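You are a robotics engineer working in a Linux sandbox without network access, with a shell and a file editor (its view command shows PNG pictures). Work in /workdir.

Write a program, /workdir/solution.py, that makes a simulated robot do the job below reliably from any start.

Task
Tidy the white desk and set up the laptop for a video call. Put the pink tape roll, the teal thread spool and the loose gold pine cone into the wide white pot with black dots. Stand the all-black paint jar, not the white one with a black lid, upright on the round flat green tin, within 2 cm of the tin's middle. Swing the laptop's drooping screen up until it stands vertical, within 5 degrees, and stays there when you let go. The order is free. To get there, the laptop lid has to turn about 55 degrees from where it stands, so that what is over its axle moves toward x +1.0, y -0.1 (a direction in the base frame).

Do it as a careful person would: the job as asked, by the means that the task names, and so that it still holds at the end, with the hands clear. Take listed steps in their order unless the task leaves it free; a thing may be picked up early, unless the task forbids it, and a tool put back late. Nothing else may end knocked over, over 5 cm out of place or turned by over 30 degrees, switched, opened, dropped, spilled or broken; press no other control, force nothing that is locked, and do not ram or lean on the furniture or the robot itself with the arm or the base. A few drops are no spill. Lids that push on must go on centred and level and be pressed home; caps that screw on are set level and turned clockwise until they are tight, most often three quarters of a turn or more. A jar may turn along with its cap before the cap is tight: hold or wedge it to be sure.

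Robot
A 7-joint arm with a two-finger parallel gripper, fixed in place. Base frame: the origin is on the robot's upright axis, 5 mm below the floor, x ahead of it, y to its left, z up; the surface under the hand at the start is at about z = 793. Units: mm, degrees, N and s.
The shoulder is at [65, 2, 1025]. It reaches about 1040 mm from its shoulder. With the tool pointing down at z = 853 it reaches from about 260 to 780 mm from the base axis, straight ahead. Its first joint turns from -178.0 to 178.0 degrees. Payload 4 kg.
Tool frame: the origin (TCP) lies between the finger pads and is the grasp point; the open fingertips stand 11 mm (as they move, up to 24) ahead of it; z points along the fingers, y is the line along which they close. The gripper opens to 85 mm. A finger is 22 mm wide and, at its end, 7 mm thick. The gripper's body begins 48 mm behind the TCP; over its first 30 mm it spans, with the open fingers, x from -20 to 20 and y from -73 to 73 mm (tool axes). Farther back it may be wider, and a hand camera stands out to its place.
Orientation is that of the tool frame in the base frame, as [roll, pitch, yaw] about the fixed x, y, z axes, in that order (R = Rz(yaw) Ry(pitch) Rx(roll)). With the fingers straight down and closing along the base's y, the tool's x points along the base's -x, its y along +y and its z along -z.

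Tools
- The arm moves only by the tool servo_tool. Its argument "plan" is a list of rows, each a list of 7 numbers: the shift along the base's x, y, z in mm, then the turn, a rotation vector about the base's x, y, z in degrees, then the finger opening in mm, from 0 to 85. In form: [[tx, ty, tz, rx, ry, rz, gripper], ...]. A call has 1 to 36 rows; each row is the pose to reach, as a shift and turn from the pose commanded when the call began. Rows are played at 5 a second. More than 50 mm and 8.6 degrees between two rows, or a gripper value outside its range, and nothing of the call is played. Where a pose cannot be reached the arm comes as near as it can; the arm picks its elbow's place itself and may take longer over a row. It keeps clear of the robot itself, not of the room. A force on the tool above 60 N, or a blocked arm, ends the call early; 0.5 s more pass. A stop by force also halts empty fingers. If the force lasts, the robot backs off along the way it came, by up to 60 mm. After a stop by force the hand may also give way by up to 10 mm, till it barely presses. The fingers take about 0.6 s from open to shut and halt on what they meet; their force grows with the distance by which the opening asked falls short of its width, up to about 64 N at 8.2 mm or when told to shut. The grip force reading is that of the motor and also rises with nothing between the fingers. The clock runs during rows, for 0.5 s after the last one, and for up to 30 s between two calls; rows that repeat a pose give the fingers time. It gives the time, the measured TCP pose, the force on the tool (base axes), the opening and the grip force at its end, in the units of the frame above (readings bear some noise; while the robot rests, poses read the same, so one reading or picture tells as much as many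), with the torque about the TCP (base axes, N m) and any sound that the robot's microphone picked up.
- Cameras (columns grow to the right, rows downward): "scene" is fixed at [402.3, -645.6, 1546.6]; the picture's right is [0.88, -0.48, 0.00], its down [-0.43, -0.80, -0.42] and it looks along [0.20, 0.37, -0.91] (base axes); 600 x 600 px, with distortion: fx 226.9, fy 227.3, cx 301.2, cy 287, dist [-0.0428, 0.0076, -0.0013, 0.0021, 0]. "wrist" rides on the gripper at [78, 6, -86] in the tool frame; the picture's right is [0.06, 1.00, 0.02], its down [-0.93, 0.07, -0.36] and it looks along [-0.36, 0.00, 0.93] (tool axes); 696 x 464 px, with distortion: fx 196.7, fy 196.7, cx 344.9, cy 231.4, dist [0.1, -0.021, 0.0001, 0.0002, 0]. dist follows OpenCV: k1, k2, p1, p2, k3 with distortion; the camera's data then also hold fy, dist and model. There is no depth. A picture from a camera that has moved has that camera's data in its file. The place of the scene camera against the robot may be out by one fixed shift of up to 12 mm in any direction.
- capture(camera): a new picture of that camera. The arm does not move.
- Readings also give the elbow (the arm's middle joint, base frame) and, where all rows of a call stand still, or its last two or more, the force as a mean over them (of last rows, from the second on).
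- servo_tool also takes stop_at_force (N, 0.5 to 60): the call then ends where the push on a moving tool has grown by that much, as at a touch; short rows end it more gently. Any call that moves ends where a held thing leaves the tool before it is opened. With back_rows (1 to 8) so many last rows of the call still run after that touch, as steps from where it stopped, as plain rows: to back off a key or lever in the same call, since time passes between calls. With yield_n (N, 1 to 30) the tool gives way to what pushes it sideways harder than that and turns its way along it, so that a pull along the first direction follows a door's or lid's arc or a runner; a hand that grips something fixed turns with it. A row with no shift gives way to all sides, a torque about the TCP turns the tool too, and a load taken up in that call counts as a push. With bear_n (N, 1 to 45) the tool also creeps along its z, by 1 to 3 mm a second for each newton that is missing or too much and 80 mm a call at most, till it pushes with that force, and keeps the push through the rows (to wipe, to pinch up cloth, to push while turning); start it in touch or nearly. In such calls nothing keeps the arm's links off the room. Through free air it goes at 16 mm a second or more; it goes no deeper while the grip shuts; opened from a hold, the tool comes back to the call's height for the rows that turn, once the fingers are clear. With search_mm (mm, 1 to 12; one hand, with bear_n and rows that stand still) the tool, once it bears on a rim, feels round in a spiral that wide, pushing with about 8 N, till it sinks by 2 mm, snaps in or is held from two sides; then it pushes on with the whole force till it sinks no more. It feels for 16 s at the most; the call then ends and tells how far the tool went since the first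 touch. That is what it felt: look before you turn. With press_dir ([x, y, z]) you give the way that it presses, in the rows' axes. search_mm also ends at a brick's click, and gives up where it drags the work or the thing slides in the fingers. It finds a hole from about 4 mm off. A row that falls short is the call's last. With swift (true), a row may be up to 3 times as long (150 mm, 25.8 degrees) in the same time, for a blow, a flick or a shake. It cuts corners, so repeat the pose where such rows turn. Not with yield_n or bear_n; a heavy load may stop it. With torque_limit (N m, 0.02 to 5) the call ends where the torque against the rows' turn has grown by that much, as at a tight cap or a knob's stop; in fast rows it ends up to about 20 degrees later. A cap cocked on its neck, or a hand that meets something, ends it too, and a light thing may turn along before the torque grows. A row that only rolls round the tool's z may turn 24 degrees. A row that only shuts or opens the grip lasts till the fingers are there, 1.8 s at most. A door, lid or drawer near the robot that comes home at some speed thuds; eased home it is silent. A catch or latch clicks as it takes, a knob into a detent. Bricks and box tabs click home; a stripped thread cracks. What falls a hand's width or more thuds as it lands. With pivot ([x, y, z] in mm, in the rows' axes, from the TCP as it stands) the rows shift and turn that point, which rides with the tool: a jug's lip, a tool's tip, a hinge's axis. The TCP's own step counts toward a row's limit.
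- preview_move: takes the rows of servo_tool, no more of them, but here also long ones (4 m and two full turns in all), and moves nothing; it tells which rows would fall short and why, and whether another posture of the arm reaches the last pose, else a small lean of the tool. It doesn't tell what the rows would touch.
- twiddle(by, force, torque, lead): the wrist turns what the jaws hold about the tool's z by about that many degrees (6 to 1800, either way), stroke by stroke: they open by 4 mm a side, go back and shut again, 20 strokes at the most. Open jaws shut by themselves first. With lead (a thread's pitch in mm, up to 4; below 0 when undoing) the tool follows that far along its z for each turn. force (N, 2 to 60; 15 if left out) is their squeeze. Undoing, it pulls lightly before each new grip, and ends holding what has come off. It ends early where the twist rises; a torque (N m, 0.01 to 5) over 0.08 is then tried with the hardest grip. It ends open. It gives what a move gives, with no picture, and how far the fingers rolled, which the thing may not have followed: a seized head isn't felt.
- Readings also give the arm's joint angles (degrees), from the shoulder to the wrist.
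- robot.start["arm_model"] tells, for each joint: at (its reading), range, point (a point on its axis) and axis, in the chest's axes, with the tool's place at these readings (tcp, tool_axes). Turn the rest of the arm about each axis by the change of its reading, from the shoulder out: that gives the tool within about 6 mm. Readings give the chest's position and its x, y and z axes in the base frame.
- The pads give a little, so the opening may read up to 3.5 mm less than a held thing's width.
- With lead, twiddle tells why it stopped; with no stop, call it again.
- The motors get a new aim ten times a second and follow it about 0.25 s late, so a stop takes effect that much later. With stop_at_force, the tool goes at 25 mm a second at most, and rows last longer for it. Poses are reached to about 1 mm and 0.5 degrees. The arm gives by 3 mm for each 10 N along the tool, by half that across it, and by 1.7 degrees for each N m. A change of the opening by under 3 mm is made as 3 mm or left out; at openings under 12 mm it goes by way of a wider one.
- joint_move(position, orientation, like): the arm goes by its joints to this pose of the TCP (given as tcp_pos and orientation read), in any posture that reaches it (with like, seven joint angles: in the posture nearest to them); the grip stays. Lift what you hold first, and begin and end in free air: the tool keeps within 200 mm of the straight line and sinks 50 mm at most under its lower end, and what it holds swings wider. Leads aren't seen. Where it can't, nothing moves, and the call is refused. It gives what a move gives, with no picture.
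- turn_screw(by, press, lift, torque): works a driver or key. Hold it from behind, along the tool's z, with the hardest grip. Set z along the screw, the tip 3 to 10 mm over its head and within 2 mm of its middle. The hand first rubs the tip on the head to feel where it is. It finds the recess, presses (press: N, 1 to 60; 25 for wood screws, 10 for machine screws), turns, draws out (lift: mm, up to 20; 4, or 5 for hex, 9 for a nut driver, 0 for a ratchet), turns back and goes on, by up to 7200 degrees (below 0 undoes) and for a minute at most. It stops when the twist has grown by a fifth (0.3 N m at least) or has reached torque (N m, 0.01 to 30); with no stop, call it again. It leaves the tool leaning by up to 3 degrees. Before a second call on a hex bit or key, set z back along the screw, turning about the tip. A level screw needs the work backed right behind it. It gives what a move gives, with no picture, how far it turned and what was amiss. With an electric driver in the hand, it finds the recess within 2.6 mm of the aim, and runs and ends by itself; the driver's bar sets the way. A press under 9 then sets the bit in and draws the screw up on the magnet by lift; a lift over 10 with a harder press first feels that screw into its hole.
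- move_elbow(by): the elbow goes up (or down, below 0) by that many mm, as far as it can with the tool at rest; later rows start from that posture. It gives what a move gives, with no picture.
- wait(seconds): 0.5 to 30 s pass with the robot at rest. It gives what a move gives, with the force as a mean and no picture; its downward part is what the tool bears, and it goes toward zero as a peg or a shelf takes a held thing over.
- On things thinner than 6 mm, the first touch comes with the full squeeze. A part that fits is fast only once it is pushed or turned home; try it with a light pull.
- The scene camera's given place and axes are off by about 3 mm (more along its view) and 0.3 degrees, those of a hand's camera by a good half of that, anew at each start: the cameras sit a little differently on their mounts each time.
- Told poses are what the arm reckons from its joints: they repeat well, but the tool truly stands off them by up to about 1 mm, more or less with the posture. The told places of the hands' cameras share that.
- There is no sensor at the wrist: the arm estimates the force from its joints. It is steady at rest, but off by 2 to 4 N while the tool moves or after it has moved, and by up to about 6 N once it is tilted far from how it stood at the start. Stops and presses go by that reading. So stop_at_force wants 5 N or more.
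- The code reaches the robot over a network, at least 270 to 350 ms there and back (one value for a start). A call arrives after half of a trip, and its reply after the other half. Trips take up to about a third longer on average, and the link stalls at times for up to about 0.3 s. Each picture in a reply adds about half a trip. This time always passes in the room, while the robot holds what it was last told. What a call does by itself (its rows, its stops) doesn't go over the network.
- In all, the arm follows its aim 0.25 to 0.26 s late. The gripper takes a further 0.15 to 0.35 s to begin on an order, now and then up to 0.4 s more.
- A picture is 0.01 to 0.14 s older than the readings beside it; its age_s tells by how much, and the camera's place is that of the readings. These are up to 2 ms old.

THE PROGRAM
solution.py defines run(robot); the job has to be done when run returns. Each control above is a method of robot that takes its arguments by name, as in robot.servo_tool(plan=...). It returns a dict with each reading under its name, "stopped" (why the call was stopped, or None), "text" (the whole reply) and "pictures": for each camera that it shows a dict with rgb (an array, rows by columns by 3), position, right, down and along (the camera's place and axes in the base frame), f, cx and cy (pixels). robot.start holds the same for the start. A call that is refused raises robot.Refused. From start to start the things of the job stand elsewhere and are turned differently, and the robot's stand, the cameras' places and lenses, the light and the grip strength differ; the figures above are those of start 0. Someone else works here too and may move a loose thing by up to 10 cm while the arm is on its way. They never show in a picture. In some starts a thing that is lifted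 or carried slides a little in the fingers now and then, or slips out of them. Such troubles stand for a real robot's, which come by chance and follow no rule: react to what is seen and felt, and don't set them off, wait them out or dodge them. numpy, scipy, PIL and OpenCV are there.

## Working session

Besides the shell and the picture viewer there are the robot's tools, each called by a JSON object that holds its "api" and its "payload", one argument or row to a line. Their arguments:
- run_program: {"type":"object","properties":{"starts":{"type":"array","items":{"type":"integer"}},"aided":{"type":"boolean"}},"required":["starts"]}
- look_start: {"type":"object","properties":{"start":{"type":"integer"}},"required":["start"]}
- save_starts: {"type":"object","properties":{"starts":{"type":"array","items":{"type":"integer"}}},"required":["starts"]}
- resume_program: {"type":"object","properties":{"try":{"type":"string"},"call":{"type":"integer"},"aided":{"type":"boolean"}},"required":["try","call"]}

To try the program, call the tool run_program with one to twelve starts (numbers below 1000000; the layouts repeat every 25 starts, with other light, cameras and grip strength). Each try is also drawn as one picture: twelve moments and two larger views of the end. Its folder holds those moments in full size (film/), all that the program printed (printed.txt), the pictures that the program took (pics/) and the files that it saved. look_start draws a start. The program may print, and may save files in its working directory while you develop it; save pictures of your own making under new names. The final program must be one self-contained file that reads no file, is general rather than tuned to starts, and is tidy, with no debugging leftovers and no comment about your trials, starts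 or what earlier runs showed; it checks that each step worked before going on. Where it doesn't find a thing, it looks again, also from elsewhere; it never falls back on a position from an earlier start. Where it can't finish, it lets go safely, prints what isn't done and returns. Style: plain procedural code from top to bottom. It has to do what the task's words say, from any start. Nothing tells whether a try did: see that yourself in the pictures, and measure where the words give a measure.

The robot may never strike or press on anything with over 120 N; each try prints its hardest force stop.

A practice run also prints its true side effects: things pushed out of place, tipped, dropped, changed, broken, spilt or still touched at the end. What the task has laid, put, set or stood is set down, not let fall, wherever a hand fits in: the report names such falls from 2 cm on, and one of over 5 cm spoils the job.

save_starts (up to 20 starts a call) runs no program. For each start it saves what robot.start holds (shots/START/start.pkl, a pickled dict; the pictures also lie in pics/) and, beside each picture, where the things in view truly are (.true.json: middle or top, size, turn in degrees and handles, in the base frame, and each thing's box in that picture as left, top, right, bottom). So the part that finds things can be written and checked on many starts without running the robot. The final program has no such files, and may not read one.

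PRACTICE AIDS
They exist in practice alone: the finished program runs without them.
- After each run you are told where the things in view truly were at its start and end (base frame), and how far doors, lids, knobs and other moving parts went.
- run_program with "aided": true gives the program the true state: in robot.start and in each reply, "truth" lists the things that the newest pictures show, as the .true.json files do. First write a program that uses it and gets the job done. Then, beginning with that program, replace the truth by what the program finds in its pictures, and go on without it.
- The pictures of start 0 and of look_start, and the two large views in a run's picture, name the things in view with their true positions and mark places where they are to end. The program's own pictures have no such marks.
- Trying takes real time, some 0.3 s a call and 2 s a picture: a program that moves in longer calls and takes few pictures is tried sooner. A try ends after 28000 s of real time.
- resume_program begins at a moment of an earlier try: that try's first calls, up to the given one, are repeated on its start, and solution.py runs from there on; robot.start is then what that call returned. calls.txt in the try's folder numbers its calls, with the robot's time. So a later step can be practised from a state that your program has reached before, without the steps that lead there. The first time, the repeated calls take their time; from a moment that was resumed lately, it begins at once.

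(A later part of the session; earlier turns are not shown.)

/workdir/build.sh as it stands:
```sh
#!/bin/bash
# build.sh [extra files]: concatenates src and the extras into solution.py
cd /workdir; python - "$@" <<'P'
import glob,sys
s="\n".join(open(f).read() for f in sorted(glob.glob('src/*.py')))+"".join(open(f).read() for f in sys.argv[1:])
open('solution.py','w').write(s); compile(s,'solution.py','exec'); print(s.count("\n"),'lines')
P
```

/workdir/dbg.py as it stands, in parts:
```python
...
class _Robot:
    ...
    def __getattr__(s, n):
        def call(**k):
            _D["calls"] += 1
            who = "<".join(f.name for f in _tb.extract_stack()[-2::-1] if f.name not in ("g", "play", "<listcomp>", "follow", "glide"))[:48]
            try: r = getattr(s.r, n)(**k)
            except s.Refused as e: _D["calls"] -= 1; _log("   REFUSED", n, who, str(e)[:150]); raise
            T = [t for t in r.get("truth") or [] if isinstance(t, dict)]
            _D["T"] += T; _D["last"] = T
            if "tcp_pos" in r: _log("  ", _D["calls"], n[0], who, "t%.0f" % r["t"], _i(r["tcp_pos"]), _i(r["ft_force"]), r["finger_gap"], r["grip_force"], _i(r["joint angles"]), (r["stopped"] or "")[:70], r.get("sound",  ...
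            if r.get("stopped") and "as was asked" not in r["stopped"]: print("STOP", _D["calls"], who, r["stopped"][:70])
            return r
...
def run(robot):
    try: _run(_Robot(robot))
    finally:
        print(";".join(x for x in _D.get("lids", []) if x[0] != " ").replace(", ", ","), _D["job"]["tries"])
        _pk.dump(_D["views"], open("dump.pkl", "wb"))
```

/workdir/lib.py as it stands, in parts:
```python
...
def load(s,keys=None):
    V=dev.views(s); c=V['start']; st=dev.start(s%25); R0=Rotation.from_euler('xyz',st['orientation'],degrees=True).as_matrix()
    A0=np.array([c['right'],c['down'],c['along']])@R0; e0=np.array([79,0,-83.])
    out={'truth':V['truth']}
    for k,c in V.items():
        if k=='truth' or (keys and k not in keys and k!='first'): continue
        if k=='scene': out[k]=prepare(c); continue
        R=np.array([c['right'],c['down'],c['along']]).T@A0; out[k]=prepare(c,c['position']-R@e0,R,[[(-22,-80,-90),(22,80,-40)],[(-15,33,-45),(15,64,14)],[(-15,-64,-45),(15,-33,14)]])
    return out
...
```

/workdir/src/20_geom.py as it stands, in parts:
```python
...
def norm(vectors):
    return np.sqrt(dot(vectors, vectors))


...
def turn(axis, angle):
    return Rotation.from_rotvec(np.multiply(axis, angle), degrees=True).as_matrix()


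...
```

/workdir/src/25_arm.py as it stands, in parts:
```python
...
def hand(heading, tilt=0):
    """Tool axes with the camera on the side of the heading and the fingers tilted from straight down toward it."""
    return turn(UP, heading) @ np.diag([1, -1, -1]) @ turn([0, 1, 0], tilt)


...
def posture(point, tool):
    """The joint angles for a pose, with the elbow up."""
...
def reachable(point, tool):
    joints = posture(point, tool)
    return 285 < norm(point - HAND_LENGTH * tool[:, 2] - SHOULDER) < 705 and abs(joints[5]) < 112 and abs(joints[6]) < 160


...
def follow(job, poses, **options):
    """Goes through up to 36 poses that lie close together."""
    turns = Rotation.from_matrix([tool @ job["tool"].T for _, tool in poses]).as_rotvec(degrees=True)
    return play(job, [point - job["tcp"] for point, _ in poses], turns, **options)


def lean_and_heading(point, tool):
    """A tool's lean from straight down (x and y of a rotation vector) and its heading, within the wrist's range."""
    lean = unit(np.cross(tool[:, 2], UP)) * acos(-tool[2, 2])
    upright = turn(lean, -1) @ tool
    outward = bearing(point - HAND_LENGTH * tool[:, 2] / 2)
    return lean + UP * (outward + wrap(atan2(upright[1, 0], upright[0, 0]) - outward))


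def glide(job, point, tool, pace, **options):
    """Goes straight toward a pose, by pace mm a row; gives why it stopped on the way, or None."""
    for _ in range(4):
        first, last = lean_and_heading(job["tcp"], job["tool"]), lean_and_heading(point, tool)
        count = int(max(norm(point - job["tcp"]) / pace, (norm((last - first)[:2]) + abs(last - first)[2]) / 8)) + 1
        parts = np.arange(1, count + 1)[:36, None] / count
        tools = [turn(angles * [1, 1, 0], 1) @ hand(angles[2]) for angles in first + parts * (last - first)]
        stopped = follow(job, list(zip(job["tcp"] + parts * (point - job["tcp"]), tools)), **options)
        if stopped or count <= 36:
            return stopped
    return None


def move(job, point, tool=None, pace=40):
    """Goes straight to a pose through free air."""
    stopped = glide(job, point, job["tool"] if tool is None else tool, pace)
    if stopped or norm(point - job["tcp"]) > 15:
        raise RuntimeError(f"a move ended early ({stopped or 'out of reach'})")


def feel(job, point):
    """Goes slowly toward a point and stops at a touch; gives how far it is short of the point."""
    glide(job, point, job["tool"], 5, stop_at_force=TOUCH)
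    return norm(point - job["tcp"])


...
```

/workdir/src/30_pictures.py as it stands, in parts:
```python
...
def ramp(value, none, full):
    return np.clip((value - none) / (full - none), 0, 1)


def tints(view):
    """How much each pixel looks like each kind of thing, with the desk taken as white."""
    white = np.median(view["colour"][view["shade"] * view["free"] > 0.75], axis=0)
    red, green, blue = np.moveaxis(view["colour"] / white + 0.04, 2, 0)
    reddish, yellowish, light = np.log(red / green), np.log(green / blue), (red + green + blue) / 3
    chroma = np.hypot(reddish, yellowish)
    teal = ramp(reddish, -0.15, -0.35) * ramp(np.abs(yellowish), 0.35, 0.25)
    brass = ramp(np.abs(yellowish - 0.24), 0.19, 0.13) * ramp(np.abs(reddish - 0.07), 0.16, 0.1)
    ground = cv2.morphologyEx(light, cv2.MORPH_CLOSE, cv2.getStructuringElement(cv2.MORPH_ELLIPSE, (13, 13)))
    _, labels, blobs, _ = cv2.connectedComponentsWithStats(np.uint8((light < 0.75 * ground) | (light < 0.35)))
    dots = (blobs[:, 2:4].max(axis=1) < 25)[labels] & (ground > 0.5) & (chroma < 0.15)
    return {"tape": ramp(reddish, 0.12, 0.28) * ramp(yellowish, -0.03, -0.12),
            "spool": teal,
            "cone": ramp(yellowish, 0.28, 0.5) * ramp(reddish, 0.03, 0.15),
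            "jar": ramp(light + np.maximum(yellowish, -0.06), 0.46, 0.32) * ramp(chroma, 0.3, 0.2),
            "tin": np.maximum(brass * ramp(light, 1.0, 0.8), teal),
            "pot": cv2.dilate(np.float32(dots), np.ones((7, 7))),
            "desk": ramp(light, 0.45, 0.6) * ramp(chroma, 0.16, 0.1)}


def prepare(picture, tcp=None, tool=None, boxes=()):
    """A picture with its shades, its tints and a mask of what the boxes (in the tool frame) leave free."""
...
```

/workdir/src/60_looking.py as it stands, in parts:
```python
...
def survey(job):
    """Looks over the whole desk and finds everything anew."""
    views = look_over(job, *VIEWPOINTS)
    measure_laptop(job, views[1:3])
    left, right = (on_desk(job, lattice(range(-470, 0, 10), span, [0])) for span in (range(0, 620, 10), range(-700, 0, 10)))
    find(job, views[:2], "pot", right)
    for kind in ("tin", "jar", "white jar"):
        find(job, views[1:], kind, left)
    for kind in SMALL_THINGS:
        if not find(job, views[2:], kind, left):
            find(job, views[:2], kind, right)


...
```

{"api": "run_program", "payload": {
  "starts": [228,204],
  "aided": true
}}

```text
start 228: the program crashed; ended at 255 s after 102 calls; force stops 0; side effects: none; picture: runs/026_start228/film.png
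truly, at the start (base frame, mm): paper tape roll middle [242.0, 314.0, 793.0], turned -56.0 degrees; polka dot pot middle [819.0, -88.0, 850.0], turned -59.0 degrees; thread spool middle [163.0, 337.0, 814.0], turned 161.0 degrees; pine cone middle [274.0, 414.0, 818.0], turned 12.0 degrees; chalk paint pot middle [106.0, 415.0, 824.0], turned -69.0 degrees; wax tin middle [157.0, 516.0, 809.0], turned -25.0 degrees; laptop lid middle [592.0, 320.0, 963.0], turned to 35.0 degrees (shut 0.0, open 125.0); laptop power key middle [618.0, 96.0, 880.0], slid to -0.0 (shut 0.0, open 3.0); note slip middle [438.0, 143.0, 786.0], its own corners [[362.0, 152.0, 785.0], [462.0, 70.0, 785.0], [514.0, 134.0, 786.0], [414.0, 216.0, 786.0]], 100% lying open; note slip middle [544.0, 44.0, 786.0], its own corners [[467.0, 47.0, 785.0], [573.0, -27.0, 786.0], [621.0, 41.0, 785.0], [515.0, 115.0, 785.0]], 100% lying open; paper tape roll middle [506.0, -178.0, 845.0], turned -43.0 degrees; note slip middle [332.0, 242.0, 786.0], its own corners [[257.0, 256.0, 785.0], [351.0, 167.0, 785.0], [408.0, 228.0, 786.0], [313.0, 316.0, 785.0]], 100% lying open; laptop middle [573.0, 302.0, 869.0], turned -47.0 degrees; laptop riser middle [570.0, 300.0, 823.0], turned -47.0 degrees; clear tub middle [436.0, -264.0, 868.0], turned -52.0 degrees
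truly, at the end (base frame, mm): paper tape roll middle [242.0, 314.0, 793.0], turned -56.0 degrees; polka dot pot middle [819.0, -88.0, 850.0], turned -59.0 degrees; thread spool middle [163.0, 337.0, 814.0], turned 161.0 degrees; pine cone middle [274.0, 414.0, 818.0], turned 12.0 degrees; chalk paint pot middle [106.0, 415.0, 824.0], turned -69.0 degrees; wax tin middle [157.0, 516.0, 809.0], turned -25.0 degrees; laptop lid middle [677.0, 398.0, 1023.0], turned to 90.1 degrees (shut 0.0, open 125.0); note slip middle [332.0, 242.0, 786.0], its own corners [[257.0, 256.0, 785.0], [351.0, 167.0, 785.0], [408.0, 228.0, 786.0], [313.0, 316.0, 785.0]], 100% lying open; note slip middle [438.0, 143.0, 786.0], its own corners [[362.0, 152.0, 785.0], [462.0, 70.0, 785.0], [514.0, 134.0, 786.0], [414.0, 216.0, 786.0]], 100% lying open; laptop middle [573.0, 302.0, 869.0], turned -47.0 degrees; laptop riser middle [570.0, 300.0, 823.0], turned -47.0 degrees; chalk paint pot middle [334.0, 577.0, 824.0], turned -43.0 degrees
truly, parts that move: laptop lid turns from 0 (shut) to 125 (open) degrees: 35 at the start, 35 to 90.1 on the way, 90.1 at the end; laptop power key slides from 0 (shut) to 3 (open) mm: -0 at the start, -0 to -0 on the way, -0 at the end
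p 43.1 [1,1] F10;p 51.3 [0,0] F9;p 59.4 [0,0] F8;p 67.0 [0,1] F7;p 74.8 [1,1] F7;p 82.6 [2,1] F8;p 89.8 [2,1] F7 ['screen']
Traceback (most recent call last):
  File "solution.py", line 1048, in run
    try: _run(_Robot(robot))
         ~~~~^^^^^^^^^^^^^^^
  File "solution.py", line 987, in run
    survey(job)
    ~~~~~~^^^^^
  File "solution.py", line 582, in survey
    find(job, views[:2], "pot", right)
    ~~~~^^^^^^^^^^^^^^^^^^^^^^^^^^^^^^
  File "solution.py", line 571, in find
    thing = spot(job, views, kind, points)
  File "solution.py", line 1009, in g
    r = f(*a, **k); after(r, *a, **k); return r
  File "solution.py", line 500, in spot
    poses = [(UP, height / 2, 1)] + [(level(yaw), radius, 0.9) for yaw in range(0, 180, 30) if kind not in FIXTURES]
                                                                                                           ^^^^^^^^
NameError: name 'FIXTURES' is not defined

start 204: the program crashed; ended at 248 s after 89 calls; force stops 0; side effects: none; picture: runs/026_start204/film.png
truly, at the start (base frame, mm): paper tape roll middle [435.0, 172.0, 810.0], turned 179.0 degrees; polka dot pot middle [535.0, -656.0, 869.0], turned -95.0 degrees; thread spool middle [509.0, 210.0, 832.0], turned -107.0 degrees; pine cone middle [508.0, 125.0, 836.0], turned -110.0 degrees; chalk paint pot middle [443.0, 311.0, 842.0], turned 139.0 degrees; wax tin middle [616.0, 279.0, 827.0], turned -83.0 degrees; laptop lid middle [705.0, -185.0, 982.0], turned to 35.0 degrees (shut 0.0, open 125.0); note slip middle [469.0, -42.0, 803.0], its own corners [[428.0, 25.0, 803.0], [425.0, -107.0, 803.0], [510.0, -108.0, 803.0], [512.0, 24.0, 803.0]], 100% lying open
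truly, at the end (base frame, mm): paper tape roll middle [435.0, 172.0, 810.0], turned 179.0 degrees; polka dot pot middle [535.0, -656.0, 869.0], turned -95.0 degrees; thread spool middle [509.0, 210.0, 832.0], turned -107.0 degrees; pine cone middle [508.0, 125.0, 836.0], turned -110.0 degrees; chalk paint pot middle [443.0, 311.0, 842.0], turned 139.0 degrees; wax tin middle [616.0, 279.0, 827.0], turned -83.0 degrees; laptop lid middle [798.0, -191.0, 1044.0], turned to 92.4 degrees (shut 0.0, open 125.0); note slip middle [469.0, -42.0, 803.0], its own corners [[428.0, 25.0, 803.0], [425.0, -107.0, 803.0], [510.0, -108.0, 803.0], [512.0, 24.0, 803.0]], 100% lying open; note slip middle [467.0, -190.0, 803.0], its own corners [[421.0, -126.0, 803.0], [428.0, -258.0, 803.0], [513.0, -254.0, 803.0], [505.0, -122.0, 803.0]], 100% lying open; laptop middle [648.0, -178.0, 886.0], turned -95.0 degrees
truly, parts that move: laptop lid turns from 0 (shut) to 125 (open) degrees: 35 at the start, 35 to 92.4 on the way, 92.4 at the end; laptop power key slides from 0 (shut) to 3 (open) mm: -0 at the start, -0 to -0 on the way, -0 at the end; arm lamp switch turns from -9 (shut) to 9 (open) degrees: -9 at the start, -9 to -9 on the way, -9 at the end
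STOP 69 lever<lever_from_side<raise_screen<run<run<<modu stopped in row 36: the arm was blocked (hand on something outside); th
p 36.3 [2,0] F3;F 43.7 [1,0];F 63.4 [-3,0];D 63.2 [-34,1];S 92.8 [-32,1] ['screen']
Traceback (most recent call last):
  File "solution.py", line 1048, in run
    try: _run(_Robot(robot))
         ~~~~^^^^^^^^^^^^^^^
  File "solution.py", line 987, in run
    survey(job)
    ~~~~~~^^^^^
  File "solution.py", line 582, in survey
    find(job, views[:2], "pot", right)
    ~~~~^^^^^^^^^^^^^^^^^^^^^^^^^^^^^^
  File "solution.py", line 571, in find
    thing = spot(job, views, kind, points)
  File "solution.py", line 1009, in g
    r = f(*a, **k); after(r, *a, **k); return r
  File "solution.py", line 500, in spot
    poses = [(UP, height / 2, 1)] + [(level(yaw), radius, 0.9) for yaw in range(0, 180, 30) if kind not in FIXTURES]
                                                                                                           ^^^^^^^^
NameError: name 'FIXTURES' is not defined
```

```bash
cd /workdir && sed -i 's/if kind not in FIXTURES/if kind in CARRIED_THINGS/' src/50_things.py && ./build.sh dbg.py && wc -l src/* | tail -12 && sed 's/<run<run<<module>[a-z_<]*//; s/<run<run<[<a-z>]*//' runs/026_start204/log.txt | cut -c1-150 | sed -n '1,20p;44,66p'
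```

```text
1051 lines
   57 src/10_head.py
   57 src/20_geom.py
  111 src/25_arm.py
  121 src/30_pictures.py
   73 src/40_laptop.py
   85 src/50_things.py
  104 src/60_looking.py
  138 src/70_lid.py
  184 src/80_handling.py
   52 src/90_main.py
  982 total
   2 j take_posture<find_laptop t9 [352, 6, 1289] [0, -2, 0] 85.1 0.0 [2, -20, 0, 84, 1, 86, -2]  
   3 s travel<look_from<find_laptop t10 [351, 6, 1290] [0, -2, 0] 85.1 0.0 [2, -20, 0, 83, 0, 87, -1]  
lid 35.2 [0, 0] err 0.2 [-2, -3, -2]
   5 s travel<look_from<look_over<find_laptop t16 [347, -457, 1085] [-1, -1, 0] 85.1 0.1 [-25, 8, 43, 107, -31, 31, 37]  
   6 j take_posture<travel<look_from<look_over<find_lap t19 [349, -456, 1084] [-1, -1, 0] 85.1 0.0 [-61, 7, 2, 106, -19, 28, 27]  
   8 s travel<look_from<look_over<find_laptop t23 [390, -289, 1285] [-2, -3, 0] 85.1 0.2 [-60, 1, 2, 73, -30, 85, 54]  
   10 s travel<look_from<look_over<find_laptop t28 [426, 146, 1285] [-2, -3, 1] 85.1 0.1 [-31, -13, -50, 79, 6, 76, -26]  
   11 j take_posture<travel<look_from<look_over<find_lap t32 [426, 146, 1284] [-2, -4, 1] 85.1 0.0 [37, -8, -3, 81, 25, 81, -44]  
   13 s travel<look_from<look_over<find_laptop t36 [413, 319, 1128] [1, -1, 0] 85.1 0.2 [45, 15, -7, 76, 16, 80, -59]  
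   15 s travel<look_from<look_over<find_laptop t39 [390, 47, 1127] [0, -1, 0] 85.1 0.0 [24, -9, 10, 102, 7, 72, -20]  
lid 35.2 [0, 0] err 0.2 [-5, -2, 2]
   17 s travel<push_lid<raise_screen t43 [511, -177, 1082] [-3, -2, 2] 0.0 32.0 [64, -39, 84, 125, -7, 10, 53]  
   18 j take_posture<travel<push_lid<raise_screen<run<ru t49 [512, -176, 1083] [-4, -2, 0] 0.0 32.4 [-49, 7, 2, 123, -83, 49, 119]  
   19 s push_lid<raise_screen t51 [562, -183, 1050] [-2, -2, 0] 0.0 32.1 [-45, 15, -1, 121, -92, 44, 127]  
   20 s push_lid<raise_screen t54 [570, -182, 1059] [-1, -1, 2] 0.0 31.9 [-44, 15, -1, 118, -89, 44, 122] stopped in row 6: the force on the tool chan
   21 s push_lid<raise_screen t56 [489, -176, 1086] [-1, -3, 0] 0.0 32.3 [-50, 5, 4, 126, -81, 52, 120]  
   22 s travel<look_from<look_over<check_lid<raise_scree t59 [389, -287, 1290] [-1, -2, 1] 84.8 0.0 [-53, 1, 9, 72, -30, 86, 54]  
   24 s travel<look_from<look_over<check_lid<raise_scree t63 [428, 145, 1291] [-1, -3, 1] 84.8 0.2 [-31, -12, -51, 78, 7, 78, -27]  
   25 j take_posture<travel<look_from<look_over<check_li t67 [427, 144, 1290] [-2, -3, 2] 84.8 0.2 [38, -7, -2, 79, 25, 82, -43]  
lid 36.3 [2, 0] F3 err 0.3 [-6, -2, 2]
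lid 63.4 [-3, 0] err 0.5 [-8, -2, 3]
   53 s travel<draw_laptop_near<raise_screen t152 [657, -183, 1218] [0, -2, 1] 50.4 0.1 [-13, 27, 18, 46, -18, 83, 111]  
   54 j take_posture<travel<draw_laptop_near<raise_scree t155 [657, -184, 1217] [-1, -1, 1] 50.4 0.1 [-21, 27, -1, 46, -7, 82, 106]  
   55 s move<draw_laptop_near<raise_screen t157 [693, -185, 1145] [-2, -2, 0] 50.4 0.1 [-20, 30, -1, 53, -7, 71, 106]  
   56 s set_gap<draw_laptop_near<raise_screen t159 [695, -186, 1145] [1, -2, 1] 8.5 24.0 [-20, 30, -1, 54, -6, 70, 106]  
   57 s draw_laptop_near<raise_screen t161 [663, -183, 1145] [3, -3, 1] 8.5 24.2 [-21, 25, -2, 62, -7, 67, 106]  
   58 s set_gap<draw_laptop_near<raise_screen t163 [662, -183, 1144] [-2, -2, 0] 50.0 0.1 [-21, 26, -1, 61, -6, 68, 106]  
   59 s move<draw_laptop_near<raise_screen t165 [631, -181, 1207] [0, -4, -1] 50.0 0.1 [-22, 22, -2, 55, -7, 77, 106]  
   60 s travel<look_from<look_over<check_lid<raise_scree t168 [390, -286, 1291] [-1, -2, 0] 84.8 0.2 [-44, 0, 18, 72, -30, 86, 54]  
   62 s travel<look_from<look_over<check_lid<raise_scree t172 [428, 145, 1290] [-1, -3, 1] 84.8 0.1 [-30, -12, -50, 78, 6, 77, -26]  
   63 j take_posture<travel<look_from<look_over<check_li t176 [428, 145, 1290] [-1, -2, 2] 84.8 0.1 [39, -7, -1, 79, 25, 82, -43]  
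lid 63.2 [-34, 1] err 0.5 [-7, -2, 3]
   65 s travel<lever<lever_from_side<raise_screen<run<ru t182 [592, 15, 1012] [0, -1, 0] 0.0 30.1 [6, 14, 21, 112, -57, 34, 108]  
   66 j take_posture<travel<lever<lever_from_side<raise_ t184 [592, 16, 1013] [-1, -3, -2] 0.0 30.7 [-11, 14, -1, 111, -48, 29, 99]  
   67 s lever<lever_from_side<raise_screen t187 [711, 6, 931] [-2, -3, 2] 0.0 30.0 [-12, 34, -4, 96, -51, 24, 103]  
   68 s lever<lever_from_side<raise_screen t189 [713, 6, 920] [-14, -2, 43] 0.0 29.6 [-17, 36, -11, 98, -56, 18, 111]  
   69 s lever<lever_from_side<raise_screen t198 [722, 4, 920] [-2, -3, 3] 0.0 29.4 [-3, 50, 13, 56, -30, 72, 66] stopped in row 36: the arm was blocke
   70 s lever<lever_from_side<raise_screen t200 [722, 4, 962] [0, -1, -1] 0.0 29.7 [-3, 48, 14, 51, -30, 78, 63]  
   71 s move<lever<lever_from_side<raise_screen t202 [652, 10, 1022] [1, -1, -1] 0.0 29.6 [-2, 36, 13, 65, -27, 77, 64]  
   72 s travel<look_from<look_over<check_lid<raise_scree t205 [389, -287, 1291] [-2, -2, 1] 85.1 0.1 [-24, 0, 39, 72, -30, 87, 54]  
   73 j take_posture<travel<look_from<look_over<check_li t208 [390, -286, 1291] [-2, -2, 0] 85.1 0.1 [-24, 0, 39, 72, -30, 87, 53]  
   75 s travel<look_from<look_over<check_lid<raise_scree t212 [428, 145, 1290] [-1, -3, 1] 85.1 0.2 [-14, -9, -42, 78, 13, 78, -33]  
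   76 j take_posture<travel<look_from<look_over<check_li t216 [427, 145, 1290] [-2, -3, 2] 85.1 0.1 [35, -7, -5, 79, 24, 82, -42]  
```

{"api": "run_program", "payload": {
  "starts": [228,211],
  "aided": true
}}

```text
start 228: the program crashed; ended at 244 s after 102 calls; force stops 0; side effects: none; picture: runs/027_start228/film.png
truly, at the start (base frame, mm): paper tape roll middle [242.0, 314.0, 793.0], turned -56.0 degrees; polka dot pot middle [819.0, -88.0, 850.0], turned -59.0 degrees; thread spool middle [163.0, 337.0, 814.0], turned 161.0 degrees; pine cone middle [274.0, 414.0, 818.0], turned 12.0 degrees; chalk paint pot middle [106.0, 415.0, 824.0], turned -69.0 degrees; wax tin middle [157.0, 516.0, 809.0], turned -25.0 degrees; laptop lid middle [592.0, 320.0, 963.0], turned to 35.0 degrees (shut 0.0, open 125.0); laptop power key middle [618.0, 96.0, 880.0], slid to -0.0 (shut 0.0, open 3.0); note slip middle [438.0, 143.0, 786.0], its own corners [[362.0, 152.0, 785.0], [462.0, 70.0, 785.0], [514.0, 134.0, 786.0], [414.0, 216.0, 786.0]], 100% lying open; note slip middle [544.0, 44.0, 786.0], its own corners [[467.0, 47.0, 785.0], [573.0, -27.0, 786.0], [621.0, 41.0, 785.0], [515.0, 115.0, 785.0]], 100% lying open; paper tape roll middle [506.0, -178.0, 845.0], turned -43.0 degrees; note slip middle [332.0, 242.0, 786.0], its own corners [[257.0, 256.0, 785.0], [351.0, 167.0, 785.0], [408.0, 228.0, 786.0], [313.0, 316.0, 785.0]], 100% lying open; laptop middle [573.0, 302.0, 869.0], turned -47.0 degrees; laptop riser middle [570.0, 300.0, 823.0], turned -47.0 degrees; clear tub middle [436.0, -264.0, 868.0], turned -52.0 degrees
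truly, at the end (base frame, mm): paper tape roll middle [242.0, 314.0, 793.0], turned -56.0 degrees; polka dot pot middle [819.0, -88.0, 850.0], turned -59.0 degrees; thread spool middle [163.0, 337.0, 814.0], turned 161.0 degrees; pine cone middle [274.0, 414.0, 818.0], turned 12.0 degrees; chalk paint pot middle [106.0, 415.0, 824.0], turned -69.0 degrees; wax tin middle [157.0, 516.0, 809.0], turned -25.0 degrees; laptop lid middle [677.0, 398.0, 1023.0], turned to 90.1 degrees (shut 0.0, open 125.0); note slip middle [332.0, 242.0, 786.0], its own corners [[257.0, 256.0, 785.0], [351.0, 167.0, 785.0], [408.0, 228.0, 786.0], [313.0, 316.0, 785.0]], 100% lying open; note slip middle [438.0, 143.0, 786.0], its own corners [[362.0, 152.0, 785.0], [462.0, 70.0, 785.0], [514.0, 134.0, 786.0], [414.0, 216.0, 786.0]], 100% lying open; laptop middle [573.0, 302.0, 869.0], turned -47.0 degrees; laptop riser middle [570.0, 300.0, 823.0], turned -47.0 degrees; chalk paint pot middle [334.0, 577.0, 824.0], turned -43.0 degrees
truly, parts that move: laptop lid turns from 0 (shut) to 125 (open) degrees: 35 at the start, 35 to 90.1 on the way, 90.1 at the end; laptop power key slides from 0 (shut) to 3 (open) mm: -0 at the start, -0 to -0 on the way, -0 at the end
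p 43.3 [0,0] F9;p 51.3 [-1,-1] F9;p 59.4 [0,0] F8;p 67.1 [0,1] F7;p 75.0 [1,1] F8;p 82.8 [1,0] F7;p 89.7 [2,0] F8 ['screen']
Traceback (most recent call last):
  File "solution.py", line 1048, in run
    try: _run(_Robot(robot))
         ~~~~^^^^^^^^^^^^^^^
  File "solution.py", line 987, in run
    survey(job)
    ~~~~~~^^^^^
  File "solution.py", line 584, in survey
    find(job, views[1:], kind, left)
    ~~~~^^^^^^^^^^^^^^^^^^^^^^^^^^^^
  File "solution.py", line 571, in find
    thing = spot(job, views, kind, points)
  File "solution.py", line 1009, in g
    r = f(*a, **k); after(r, *a, **k); return r
  File "solution.py", line 496, in spot
    hints = sum(sample(cv2.blur(view["tints"][kind], (31, 31)) * view["free"], project(view, places + UP * height / 2))
  File "solution.py", line 496, in <genexpr>
    hints = sum(sample(cv2.blur(view["tints"][kind], (31, 31)) * view["free"], project(view, places + UP * height / 2))
                                ~~~~~~~~~~~~~^^^^^^
KeyError: 'white jar'

start 211: the program crashed; ended at 328 s after 110 calls; force stops 0; side effects: none; picture: runs/027_start211/film.png
truly, at the start (base frame, mm): paper tape roll middle [416.0, 34.0, 734.0], turned 73.0 degrees; polka dot pot middle [486.0, -622.0, 787.0], turned -63.0 degrees; thread spool middle [487.0, 50.0, 754.0], turned 106.0 degrees; pine cone middle [529.0, 97.0, 758.0], turned 43.0 degrees; chalk paint pot middle [455.0, 149.0, 763.0], turned 83.0 degrees; wax tin middle [576.0, 228.0, 749.0], turned -106.0 degrees; laptop lid middle [659.0, -203.0, 894.0], turned to 35.0 degrees (shut 0.0, open 125.0); laptop middle [635.0, -202.0, 806.0], turned -94.0 degrees; laptop power key middle [523.0, -363.0, 816.0], slid to -0.0 (shut 0.0, open 3.0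); laptop riser middle [634.0, -202.0, 762.0], turned -94.0 degrees; note slip middle [443.0, -211.0, 727.0], its own corners [[400.0, -153.0, 727.0], [408.0, -273.0, 727.0], [485.0, -268.0, 727.0], [477.0, -148.0, 727.0]], 100% lying open; note slip middle [443.0, -75.0, 727.0], its own corners [[405.0, -15.0, 727.0], [405.0, -136.0, 727.0], [482.0, -136.0, 727.0], [482.0, -15.0, 727.0]], 100% lying open; note slip middle [442.0, -346.0, 727.0], its own corners [[396.0, -291.0, 727.0], [412.0, -411.0, 727.0], [489.0, -400.0, 727.0], [472.0, -281.0, 727.0]], 100% lying open; acrylic paint bottle middle [835.0, -186.0, 1230.0], turned -107.0 degrees; acrylic paint bottle middle [835.0, -98.0, 1230.0], turned -121.0 degrees; acrylic paint bottle middle [839.0, -140.0, 1230.0], turned -83.0 degrees
truly, at the end (base frame, mm): paper tape roll middle [416.0, 34.0, 734.0], turned 73.0 degrees; polka dot pot middle [486.0, -622.0, 787.0], turned -63.0 degrees; thread spool middle [487.0, 50.0, 754.0], turned 106.0 degrees; pine cone middle [529.0, 97.0, 758.0], turned 43.0 degrees; chalk paint pot middle [455.0, 149.0, 763.0], turned 83.0 degrees; wax tin middle [576.0, 228.0, 749.0], turned -106.0 degrees; laptop lid middle [769.0, -212.0, 950.0], turned to 89.8 degrees (shut 0.0, open 125.0); note slip middle [443.0, -75.0, 727.0], its own corners [[405.0, -15.0, 727.0], [405.0, -136.0, 727.0], [482.0, -136.0, 727.0], [482.0, -15.0, 727.0]], 100% lying open; note slip middle [443.0, -211.0, 727.0], its own corners [[400.0, -153.0, 727.0], [408.0, -273.0, 727.0], [485.0, -268.0, 727.0], [477.0, -148.0, 727.0]], 100% lying open; laptop middle [639.0, -202.0, 806.0], turned -94.0 degrees; laptop riser middle [634.0, -202.0, 762.0], turned -94.0 degrees; chalk paint pot middle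 [674.0, 136.0, 763.0], turned -90.0 degrees
truly, parts that move: laptop lid turns from 0 (shut) to 125 (open) degrees: 35 at the start, 35 to 89.8 on the way, 89.8 at the end; laptop power key slides from 0 (shut) to 3 (open) mm: -0 at the start, -0 to -0 on the way, -0 at the end; left under-shelf basket slides from 0 (shut) to 154 (open) mm: 0 at the start, 0 to 0 on the way, 0 at the end
p 42.1 [2,0] F7;p 49.5 [3,0] F7;p 56.9 [3,0] F6;p 63.4 [3,0] F6;p 70.7 [3,0] F5;p 78.5 [3,0] F6;p 85.3 [3,0] F5;p 89.1 [4,0] F3 ['screen']
Traceback (most recent call last):
  File "solution.py", line 1048, in run
    try: _run(_Robot(robot))
         ~~~~^^^^^^^^^^^^^^^
  File "solution.py", line 987, in run
    survey(job)
    ~~~~~~^^^^^
  File "solution.py", line 584, in survey
    find(job, views[1:], kind, left)
    ~~~~^^^^^^^^^^^^^^^^^^^^^^^^^^^^
  File "solution.py", line 571, in find
    thing = spot(job, views, kind, points)
  File "solution.py", line 1009, in g
    r = f(*a, **k); after(r, *a, **k); return r
  File "solution.py", line 496, in spot
    hints = sum(sample(cv2.blur(view["tints"][kind], (31, 31)) * view["free"], project(view, places + UP * height / 2))
  File "solution.py", line 496, in <genexpr>
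    hints = sum(sample(cv2.blur(view["tints"][kind], (31, 31)) * view["free"], project(view, places + UP * height / 2))
                                ~~~~~~~~~~~~~^^^^^^
KeyError: 'white jar'
```

```bash
cd /workdir && python - <<'E'
p='src/30_pictures.py'; s=open(p).read()
s=s.replace('''            "jar": ramp(light + np.maximum(yellowish, -0.06), 0.46, 0.32) * ramp(chroma, 0.3, 0.2),
''','''            "jar": black,
            "white jar": black,
''').replace('''    ground = cv2''','''    black = ramp(light + np.maximum(yellowish, -0.06), 0.46, 0.32) * ramp(chroma, 0.3, 0.2)
    ground = cv2''')
open(p,'w').write(s)
p='dbg.py'; s=open(p).read()
s=s.replace('''if f.name not in ("g", "play", "<listcomp>", "follow", "glide"))[:48]''','''if f.name not in ("g", "play", "<listcomp>", "follow", "glide", "look_from", "look_over", "raise_screen")).split("<run")[0]''')
open(p,'w').write(s)
E
cat >> lib.py <<'E'
def dump(name):
    return pickle.load(open(sorted(glob.glob(f'/workdir/runs/*{name}/dump.pkl'))[-1],'rb'))
def raw(d): return dict(d['picture'],rgb=cv2.imdecode(d['picture']['rgb'],1))
def view_of(d): return prepare(raw(d),d['tcp'],d['tool'],d['boxes'])
E
cat > smoke.py <<'E'
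# runs the program against a stand-in robot that replays stored pictures
from lib import *
import sys
D=dump(sys.argv[1]); P=[raw(d) for d in D]
class R:
    class Refused(Exception): pass
    def __init__(s):
        s.p,s.R,s.g=D[1]['tcp'],D[1]['tool'],85.; s.start=dict(s.rep(),pictures={'scene':P[0],'wrist':P[1]}); s.n=0
    def rep(s,stop=None): return {'tcp_pos':s.p,'orientation':Rotation.from_matrix(s.R).as_euler('xyz',degrees=True),'finger_gap':min(85,s.g+4),'grip_force':40,'ft_force':[0,0,0],'joint angles':list(posture(s.p,s.R)),'stopped':stop,'t':0}
    def servo_tool(s,plan,pivot=(0,0,0),**k):
        a=np.array(plan); d=np.diff(np.vstack([a[0]*0,a]),axis=0); assert len(a)<=36 and norm(d[:,:3]).max()<50 and norm(d[:,3:6]).max()<8.6,d
        if k.get('stop_at_force') and a[-1,2]<0: a[-1,2]+=2
        T=turn(a[-1,3:6],1); s.p=s.p+a[-1,:3]+pivot-T@pivot; s.R=T@s.R; s.g=a[-1,6]
        if not reachable(s.p,s.R): print('unreachable',s.p,posture(s.p,s.R))
        return s.rep()
    def joint_move(s,position,orientation,like): s.p=np.array(position); s.R=Rotation.from_euler('xyz',orientation,degrees=True).as_matrix(); return s.rep()
    def wait(s,seconds): return s.rep()
    def capture(s,camera):
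        s.n+=1
        k=s.n if s.n<8 else min(range(len(D)-1,0,-1),key=lambda k:norm(D[k]['tcp']-s.p)//40)
        return {'pictures':{camera:P[k]}}
_s=spot
def spot(job,views,kind,*a):
    t=time.time(); r=_s(job,views,kind,*a)
    if len(job['tries'])<2: print(kind,r,'%.1fs'%(time.time()-t))
    return r
t0=time.time(); run(R()); print(time.time()-t0)
E
timeout 500 python smoke.py start228
```

```text
Trouble with the tape: the tape is no longer where it was seen
Trouble with the tape: the tape is no longer where it was seen
Trouble with the tape: the tape is no longer where it was seen
Trouble with the tape: the tape is no longer where it was seen
Trouble with the cone: the cone is no longer where it was seenTraceback (most recent call last):
  File "/workdir/smoke.py", line 27, in <module>
    t0=time.time(); run(R()); print(time.time()-t0)
                    ~~~^^^^^
  File "/workdir/src/90_main.py", line 48, in run
    survey(job)
    ~~~~~~^^^^^
  File "/workdir/src/60_looking.py", line 69, in survey
    views = look_over(job, *VIEWPOINTS)
  File "/workdir/src/60_looking.py", line 26, in look_over
    return [look_from(job, *on_desk(job, VIEWPOINTS[name])) for name in names]
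            ~~~~~~~~~^^^^^^^^^^^^^^^^^^^^^^^^^^^^^^^^^^^^^^
  File "/workdir/src/60_looking.py", line 21, in look_from
    travel(job, eye - tool @ job["camera"], tool)
    ~~~~~~^^^^^^^^^^^^^^^^^^^^^^^^^^^^^^^^^^^^^^^
  File "/workdir/src/25_arm.py", line 102, in travel
    stopped = glide(job, point, tool, 40)
  File "/workdir/src/25_arm.py", line 71, in glide
    stopped = follow(job, list(zip(job["tcp"] + parts * (point - job["tcp"]), tools)), **options)
  File "/workdir/src/25_arm.py", line 53, in follow
    return play(job, [point - job["tcp"] for point, _ in poses], turns, **options)
  File "/workdir/src/25_arm.py", line 47, in play
    return note(job, job["robot"].servo_tool(plan=rows.tolist(), **options))
                     ~~~~~~~~~~~~~~~~~~~~~~~^^^^^^^^^^^^^^^^^^^^^^^^^^^^^^^
  File "/workdir/smoke.py", line 11, in servo_tool
    a=np.array(plan); d=np.diff(np.vstack([a[0]*0,a]),axis=0); assert len(a)<=36 and norm(d[:,:3]).max()<50 and norm(d[:,3:6]).max()<8.6,d
                                                                      ^^^^^^^^^^^^^^^^^^^^^^^^^^^^^^^^^^^^^^^^^^^^^^^^^^^^^^^^^^^^^^^^^^
AssertionError: [[   9.8  -17.5    1.9    0.    -1.6   -6.4   85. ]
 [   9.8  -17.5    1.9    0.2   -1.6   -6.4    0. ]
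 [   9.8  -17.5    1.9    0.4   -1.6   -6.4    0. ]
 [   9.8  -17.5    1.9    0.6   -1.6   -6.4    0. ]
 [   9.8  -17.5    1.9    0.8   -1.5   -6.4    0. ]
 [   9.8  -17.5    1.9    0.9   -1.5   -6.4    0. ]
 [   9.8  -17.5    1.9    1.1   -1.4   -6.3    0. ]
 [   9.8  -17.5    1.9    1.3   -1.4   -6.3    0. ]
 [   9.8  -17.5    1.9    1.5   -1.3   -6.3    0. ]
 [   9.8  -17.5    1.9    1.7   -1.2   -6.3    0. ]
 [   9.8  -17.5    1.9    1.8   -1.1   -6.2    0. ]
 [   9.8  -17.5    1.9    2.    -1.    -6.2    0. ]
 [   9.8  -17.5    1.9    2.2   -0.8   -6.2    0. ]
 [   9.8  -17.5    1.9    2.4   -0.7   -6.1    0. ]
 [   9.8  -17.5    1.9    2.6   -0.5   -6.1    0. ]
 [   9.8  -17.5    1.9    2.7   -0.4   -6.     0. ]
 [   9.8  -17.5    1.9    2.9   -0.2   -6.     0. ]
 [   9.8  -17.5    1.9    3.1    0.    -5.9    0. ]
 [   9.8  -17.5    1.9    3.3    0.2   -5.8    0. ]
 [   9.8  -17.5    1.9    3.4    0.5   -5.8    0. ]
 [   9.8  -17.5    1.9    3.6    0.8   -5.7    0. ]
 [   9.8  -17.5    1.9    3.8    1.    -5.6    0. ]
 [   9.8  -17.5    1.9    3.9    1.4   -5.5    0. ]
 [   9.8  -17.5    1.9    4.1    1.7   -5.3    0. ]
 [   9.8  -17.5    1.9    4.2    2.1   -5.2    0. ]
 [   9.8  -17.5    1.9    4.4    2.5   -5.     0. ]
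 [   9.8  -17.5    1.9    4.5    2.9   -4.9    0. ]
 [   9.8  -17.5    1.9    4.6    3.4   -4.7    0. ]
 [   9.8  -17.5    1.9 -136.6    1.8  326.6    0. ]
 [   9.8  -17.5    1.9    0.    -3.8   -6.4    0. ]]
```

```bash
cd /workdir && python - <<'E'
p='src/25_arm.py'; s=open(p).read()
a=s.index('    for _ in range(4):\n        first, last'); b=s.index('def move(')
s=s[:a]+'''    for _ in range(4):
        first = lean_and_heading(job["tcp"], job["tool"])
        shift, change = point - job["tcp"], lean_and_heading(point, tool) - first
        count = int(max(norm(shift) / pace, (norm(change[:2]) + abs(change[2])) / 8)) + 1
        parts = np.arange(1, count + 1)[:21 if norm(change) > 150 else 36, None] / count
        tools = [turn(angles * [1, 1, 0], 1) @ hand(angles[2]) for angles in first + parts * change]
        stopped = follow(job, list(zip(job["tcp"] + parts * shift, tools)), **options)
        if stopped or len(parts) == count:
            break
    return stopped


'''+s[b:]
open(p,'w').write(s)
p='smoke.py'; s=open(p).read()
s=s.replace("t0=time.time(); run(R())","import lib; lib.spot=spot; _l=lib.look_closely\ndef lc(job,kind):\n    T={k:dict(v) for k,v in job['things'].items()}\n    try: _l(job,kind)\n    except RuntimeError: pass\n    job['things']=T\nlib.look_closely=lc; _e=lib.effort; lib.effort=lambda job,step: np.inf if step in job['tries'] else _e(job,step)\nt0=time.time(); run(R())")
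open(p,'w').write(s)
E
timeout 500 python smoke.py start228 2>&1 | cut -c1-200 | tail -30; ./build.sh dbg.py
```

```text
pot {'middle': array([821.3, -79.9, 855. ]), 'axis': array([0., 0., 1.]), 'score': np.float64(0.36464366770585843)} 0.1s
tin {'middle': array([157.4, 517.5, 813.9]), 'axis': array([0., 0., 1.]), 'score': np.float64(0.7687529331346209)} 0.1s
jar {'middle': array([107.5, 416.2, 829.1]), 'axis': array([0., 0., 1.]), 'score': np.float64(0.6792407617693501)} 0.9s
white jar {'middle': array([335.6, 578.1, 829.1]), 'axis': array([0., 0., 1.]), 'score': np.float64(0.6942685283066637)} 0.1s
tape {'middle': array([242.8, 315.6, 798.2]), 'axis': array([0., 0., 1.]), 'score': np.float64(0.7812417454059074)} 0.3s
spool {'middle': array([164.3, 339.9, 819.3]), 'axis': array([0., 0., 1.]), 'score': np.float64(0.19690979825909083)} 0.3s
spool {'middle': array([727.2,  40.8, 819.3]), 'axis': array([0., 0., 1.]), 'score': np.float64(0.12122998984002158)} 0.2s
cone {'middle': array([275.1, 417.5, 823.2]), 'axis': array([0., 0., 1.]), 'score': np.float64(0.8363204679760364)} 0.7s
unreachable [ 841.2  -82.  1008.2] [-6.1 54.1  0.  32.8 -0.  68.1  0. ]
unreachable [ 841.2  -82.  1016.2] [-6.1 54.2  0.  31.  -0.  69.7  0. ]
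Not done: tape, spool, cone, jar
22.684835195541382
1054 lines
```

```bash
cd /workdir && sed -i 's/if not find(job, views\[2:\], kind, left)/if not find(job, views[1:], kind, left)/' src/60_looking.py && ./build.sh dbg.py
```

```text
1054 lines
```

{"api": "run_program", "payload": {
  "starts": [228,211],
  "aided": true
}}

```text
start 228: the program ran to its end; ended at 529 s after 235 calls; force stops 0; side effects: none; picture: runs/028_start228/film.png
truly, at the start (base frame, mm): paper tape roll middle [242.0, 314.0, 793.0], turned -56.0 degrees; polka dot pot middle [819.0, -88.0, 850.0], turned -59.0 degrees; thread spool middle [163.0, 337.0, 814.0], turned 161.0 degrees; pine cone middle [274.0, 414.0, 818.0], turned 12.0 degrees; chalk paint pot middle [106.0, 415.0, 824.0], turned -69.0 degrees; wax tin middle [157.0, 516.0, 809.0], turned -25.0 degrees; laptop lid middle [592.0, 320.0, 963.0], turned to 35.0 degrees (shut 0.0, open 125.0); laptop power key middle [618.0, 96.0, 880.0], slid to -0.0 (shut 0.0, open 3.0); note slip middle [438.0, 143.0, 786.0], its own corners [[362.0, 152.0, 785.0], [462.0, 70.0, 785.0], [514.0, 134.0, 786.0], [414.0, 216.0, 786.0]], 100% lying open; note slip middle [544.0, 44.0, 786.0], its own corners [[467.0, 47.0, 785.0], [573.0, -27.0, 786.0], [621.0, 41.0, 785.0], [515.0, 115.0, 785.0]], 100% lying open; paper tape roll middle [506.0, -178.0, 845.0], turned -43.0 degrees; note slip middle [332.0, 242.0, 786.0], its own corners [[257.0, 256.0, 785.0], [351.0, 167.0, 785.0], [408.0, 228.0, 786.0], [313.0, 316.0, 785.0]], 100% lying open; laptop middle [573.0, 302.0, 869.0], turned -47.0 degrees; laptop riser middle [570.0, 300.0, 823.0], turned -47.0 degrees; clear tub middle [436.0, -264.0, 868.0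], turned -52.0 degrees
truly, at the end (base frame, mm): polka dot pot middle [819.0, -88.0, 850.0], turned -59.0 degrees; chalk paint pot middle [157.0, 512.0, 872.0], turned -50.0 degrees; wax tin middle [157.0, 517.0, 809.0], turned -25.0 degrees; laptop lid middle [676.0, 398.0, 1023.0], turned to 90.0 degrees (shut 0.0, open 125.0); note slip middle [332.0, 242.0, 786.0], its own corners [[257.0, 256.0, 785.0], [351.0, 167.0, 785.0], [408.0, 228.0, 786.0], [313.0, 316.0, 785.0]], 100% lying open; note slip middle [438.0, 143.0, 786.0], its own corners [[362.0, 152.0, 785.0], [462.0, 70.0, 785.0], [514.0, 134.0, 786.0], [414.0, 216.0, 786.0]], 100% lying open; laptop middle [573.0, 302.0, 869.0], turned -47.0 degrees; laptop riser middle [570.0, 300.0, 823.0], turned -47.0 degrees; chalk paint pot middle [334.0, 577.0, 824.0], turned -43.0 degrees
truly, parts that move: laptop lid turns from 0 (shut) to 125 (open) degrees: 35 at the start, 35 to 90 on the way, 90 at the end; laptop power key slides from 0 (shut) to 3 (open) mm: -0 at the start, -0 to -0 on the way, -0 at the end; arm lamp switch turns from -9 (shut) to 9 (open) degrees: -9 at the start, -9 to -9 on the way, -9 at the end
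Not done: tape, cone, jar
p 43.2 [0,0] F8;p 51.3 [0,-1] F8;p 59.5 [0,1] F8;p 67.4 [0,0] F8;p 75.2 [0,0] F8;p 82.9 [1,0] F6;p 89.8 [2,1] F7 ['screen', 'tape', 'spool', 'cone', 'jar']

start 211: the program ran to its end; ended at 705 s after 271 calls; force stops 0; side effects: none; picture: runs/028_start211/film.png
truly, at the start (base frame, mm): paper tape roll middle [416.0, 34.0, 734.0], turned 73.0 degrees; polka dot pot middle [486.0, -622.0, 787.0], turned -63.0 degrees; thread spool middle [487.0, 50.0, 754.0], turned 106.0 degrees; pine cone middle [529.0, 97.0, 758.0], turned 43.0 degrees; chalk paint pot middle [455.0, 149.0, 763.0], turned 83.0 degrees; wax tin middle [576.0, 228.0, 749.0], turned -106.0 degrees; laptop lid middle [659.0, -203.0, 894.0], turned to 35.0 degrees (shut 0.0, open 125.0); laptop middle [635.0, -202.0, 806.0], turned -94.0 degrees; laptop power key middle [523.0, -363.0, 816.0], slid to -0.0 (shut 0.0, open 3.0); laptop riser middle [634.0, -202.0, 762.0], turned -94.0 degrees; note slip middle [443.0, -211.0, 727.0], its own corners [[400.0, -153.0, 727.0], [408.0, -273.0, 727.0], [485.0, -268.0, 727.0], [477.0, -148.0, 727.0]], 100% lying open; note slip middle [443.0, -75.0, 727.0], its own corners [[405.0, -15.0, 727.0], [405.0, -136.0, 727.0], [482.0, -136.0, 727.0], [482.0, -15.0, 727.0]], 100% lying open; note slip middle [442.0, -346.0, 727.0], its own corners [[396.0, -291.0, 727.0], [412.0, -411.0, 727.0], [489.0, -400.0, 727.0], [472.0, -281.0, 727.0]], 100% lying open; acrylic paint bottle middle [835.0, -186.0, 1230.0], turned -107.0 degrees; acrylic paint bottle middle [835.0, -98.0, 1230.0], turned -121.0 degrees; acrylic paint bottle middle [839.0, -140.0, 1230.0], turned -83.0 degrees
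truly, at the end (base frame, mm): paper tape roll middle [496.0, -652.0, 740.0], turned -7.0 degrees; polka dot pot middle [486.0, -622.0, 787.0], turned -63.0 degrees; pine cone middle [497.0, -595.0, 750.0], turned -138.0 degrees; chalk paint pot middle [580.0, 226.0, 807.0], turned -147.0 degrees; wax tin middle [576.0, 228.0, 749.0], turned -106.0 degrees; laptop lid middle [742.0, -211.0, 950.0], turned to 91.9 degrees (shut 0.0, open 125.0); note slip middle [443.0, -75.0, 727.0], its own corners [[405.0, -15.0, 727.0], [405.0, -136.0, 727.0], [482.0, -136.0, 727.0], [482.0, -15.0, 727.0]], 100% lying open; laptop middle [607.0, -201.0, 806.0], turned -94.0 degrees; note slip middle [443.0, -211.0, 727.0], its own corners [[400.0, -153.0, 727.0], [408.0, -273.0, 727.0], [485.0, -268.0, 727.0], [477.0, -148.0, 727.0]], 100% lying open; laptop riser middle [634.0, -202.0, 762.0], turned -94.0 degrees; chalk paint pot middle [674.0, 136.0, 763.0], turned -90.0 degrees
truly, parts that move: laptop lid turns from 0 (shut) to 125 (open) degrees: 35 at the start, 35 to 91.9 on the way, 91.9 at the end; laptop power key slides from 0 (shut) to 3 (open) mm: -0 at the start, -0 to -0 on the way, -0 at the end; left under-shelf basket slides from 0 (shut) to 154 (open) mm: 0 at the start, 0 to 0 on the way, 0 at the end; arm lamp switch turns from -9 (shut) to 9 (open) degrees: -9 at the start, -9 to -9 on the way, -9 at the end
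Trouble with the jar: the jar is no longer where it was seen
Trouble with the jar: the jar is no longer where it was seen
Trouble with the jar: the jar is no longer where it was seen
Not done: tape, jar
p 38.0 [2,0] F3;F 54.3 [2,1];F 66.0 [3,0];D 56.0 [-28,0];F 65.7 [-26,0];S 91.2 [-29,-1] ['screen', 'jar', 'tape', 'jar', 'jar', 'spool', 'cone', 'jar']
```

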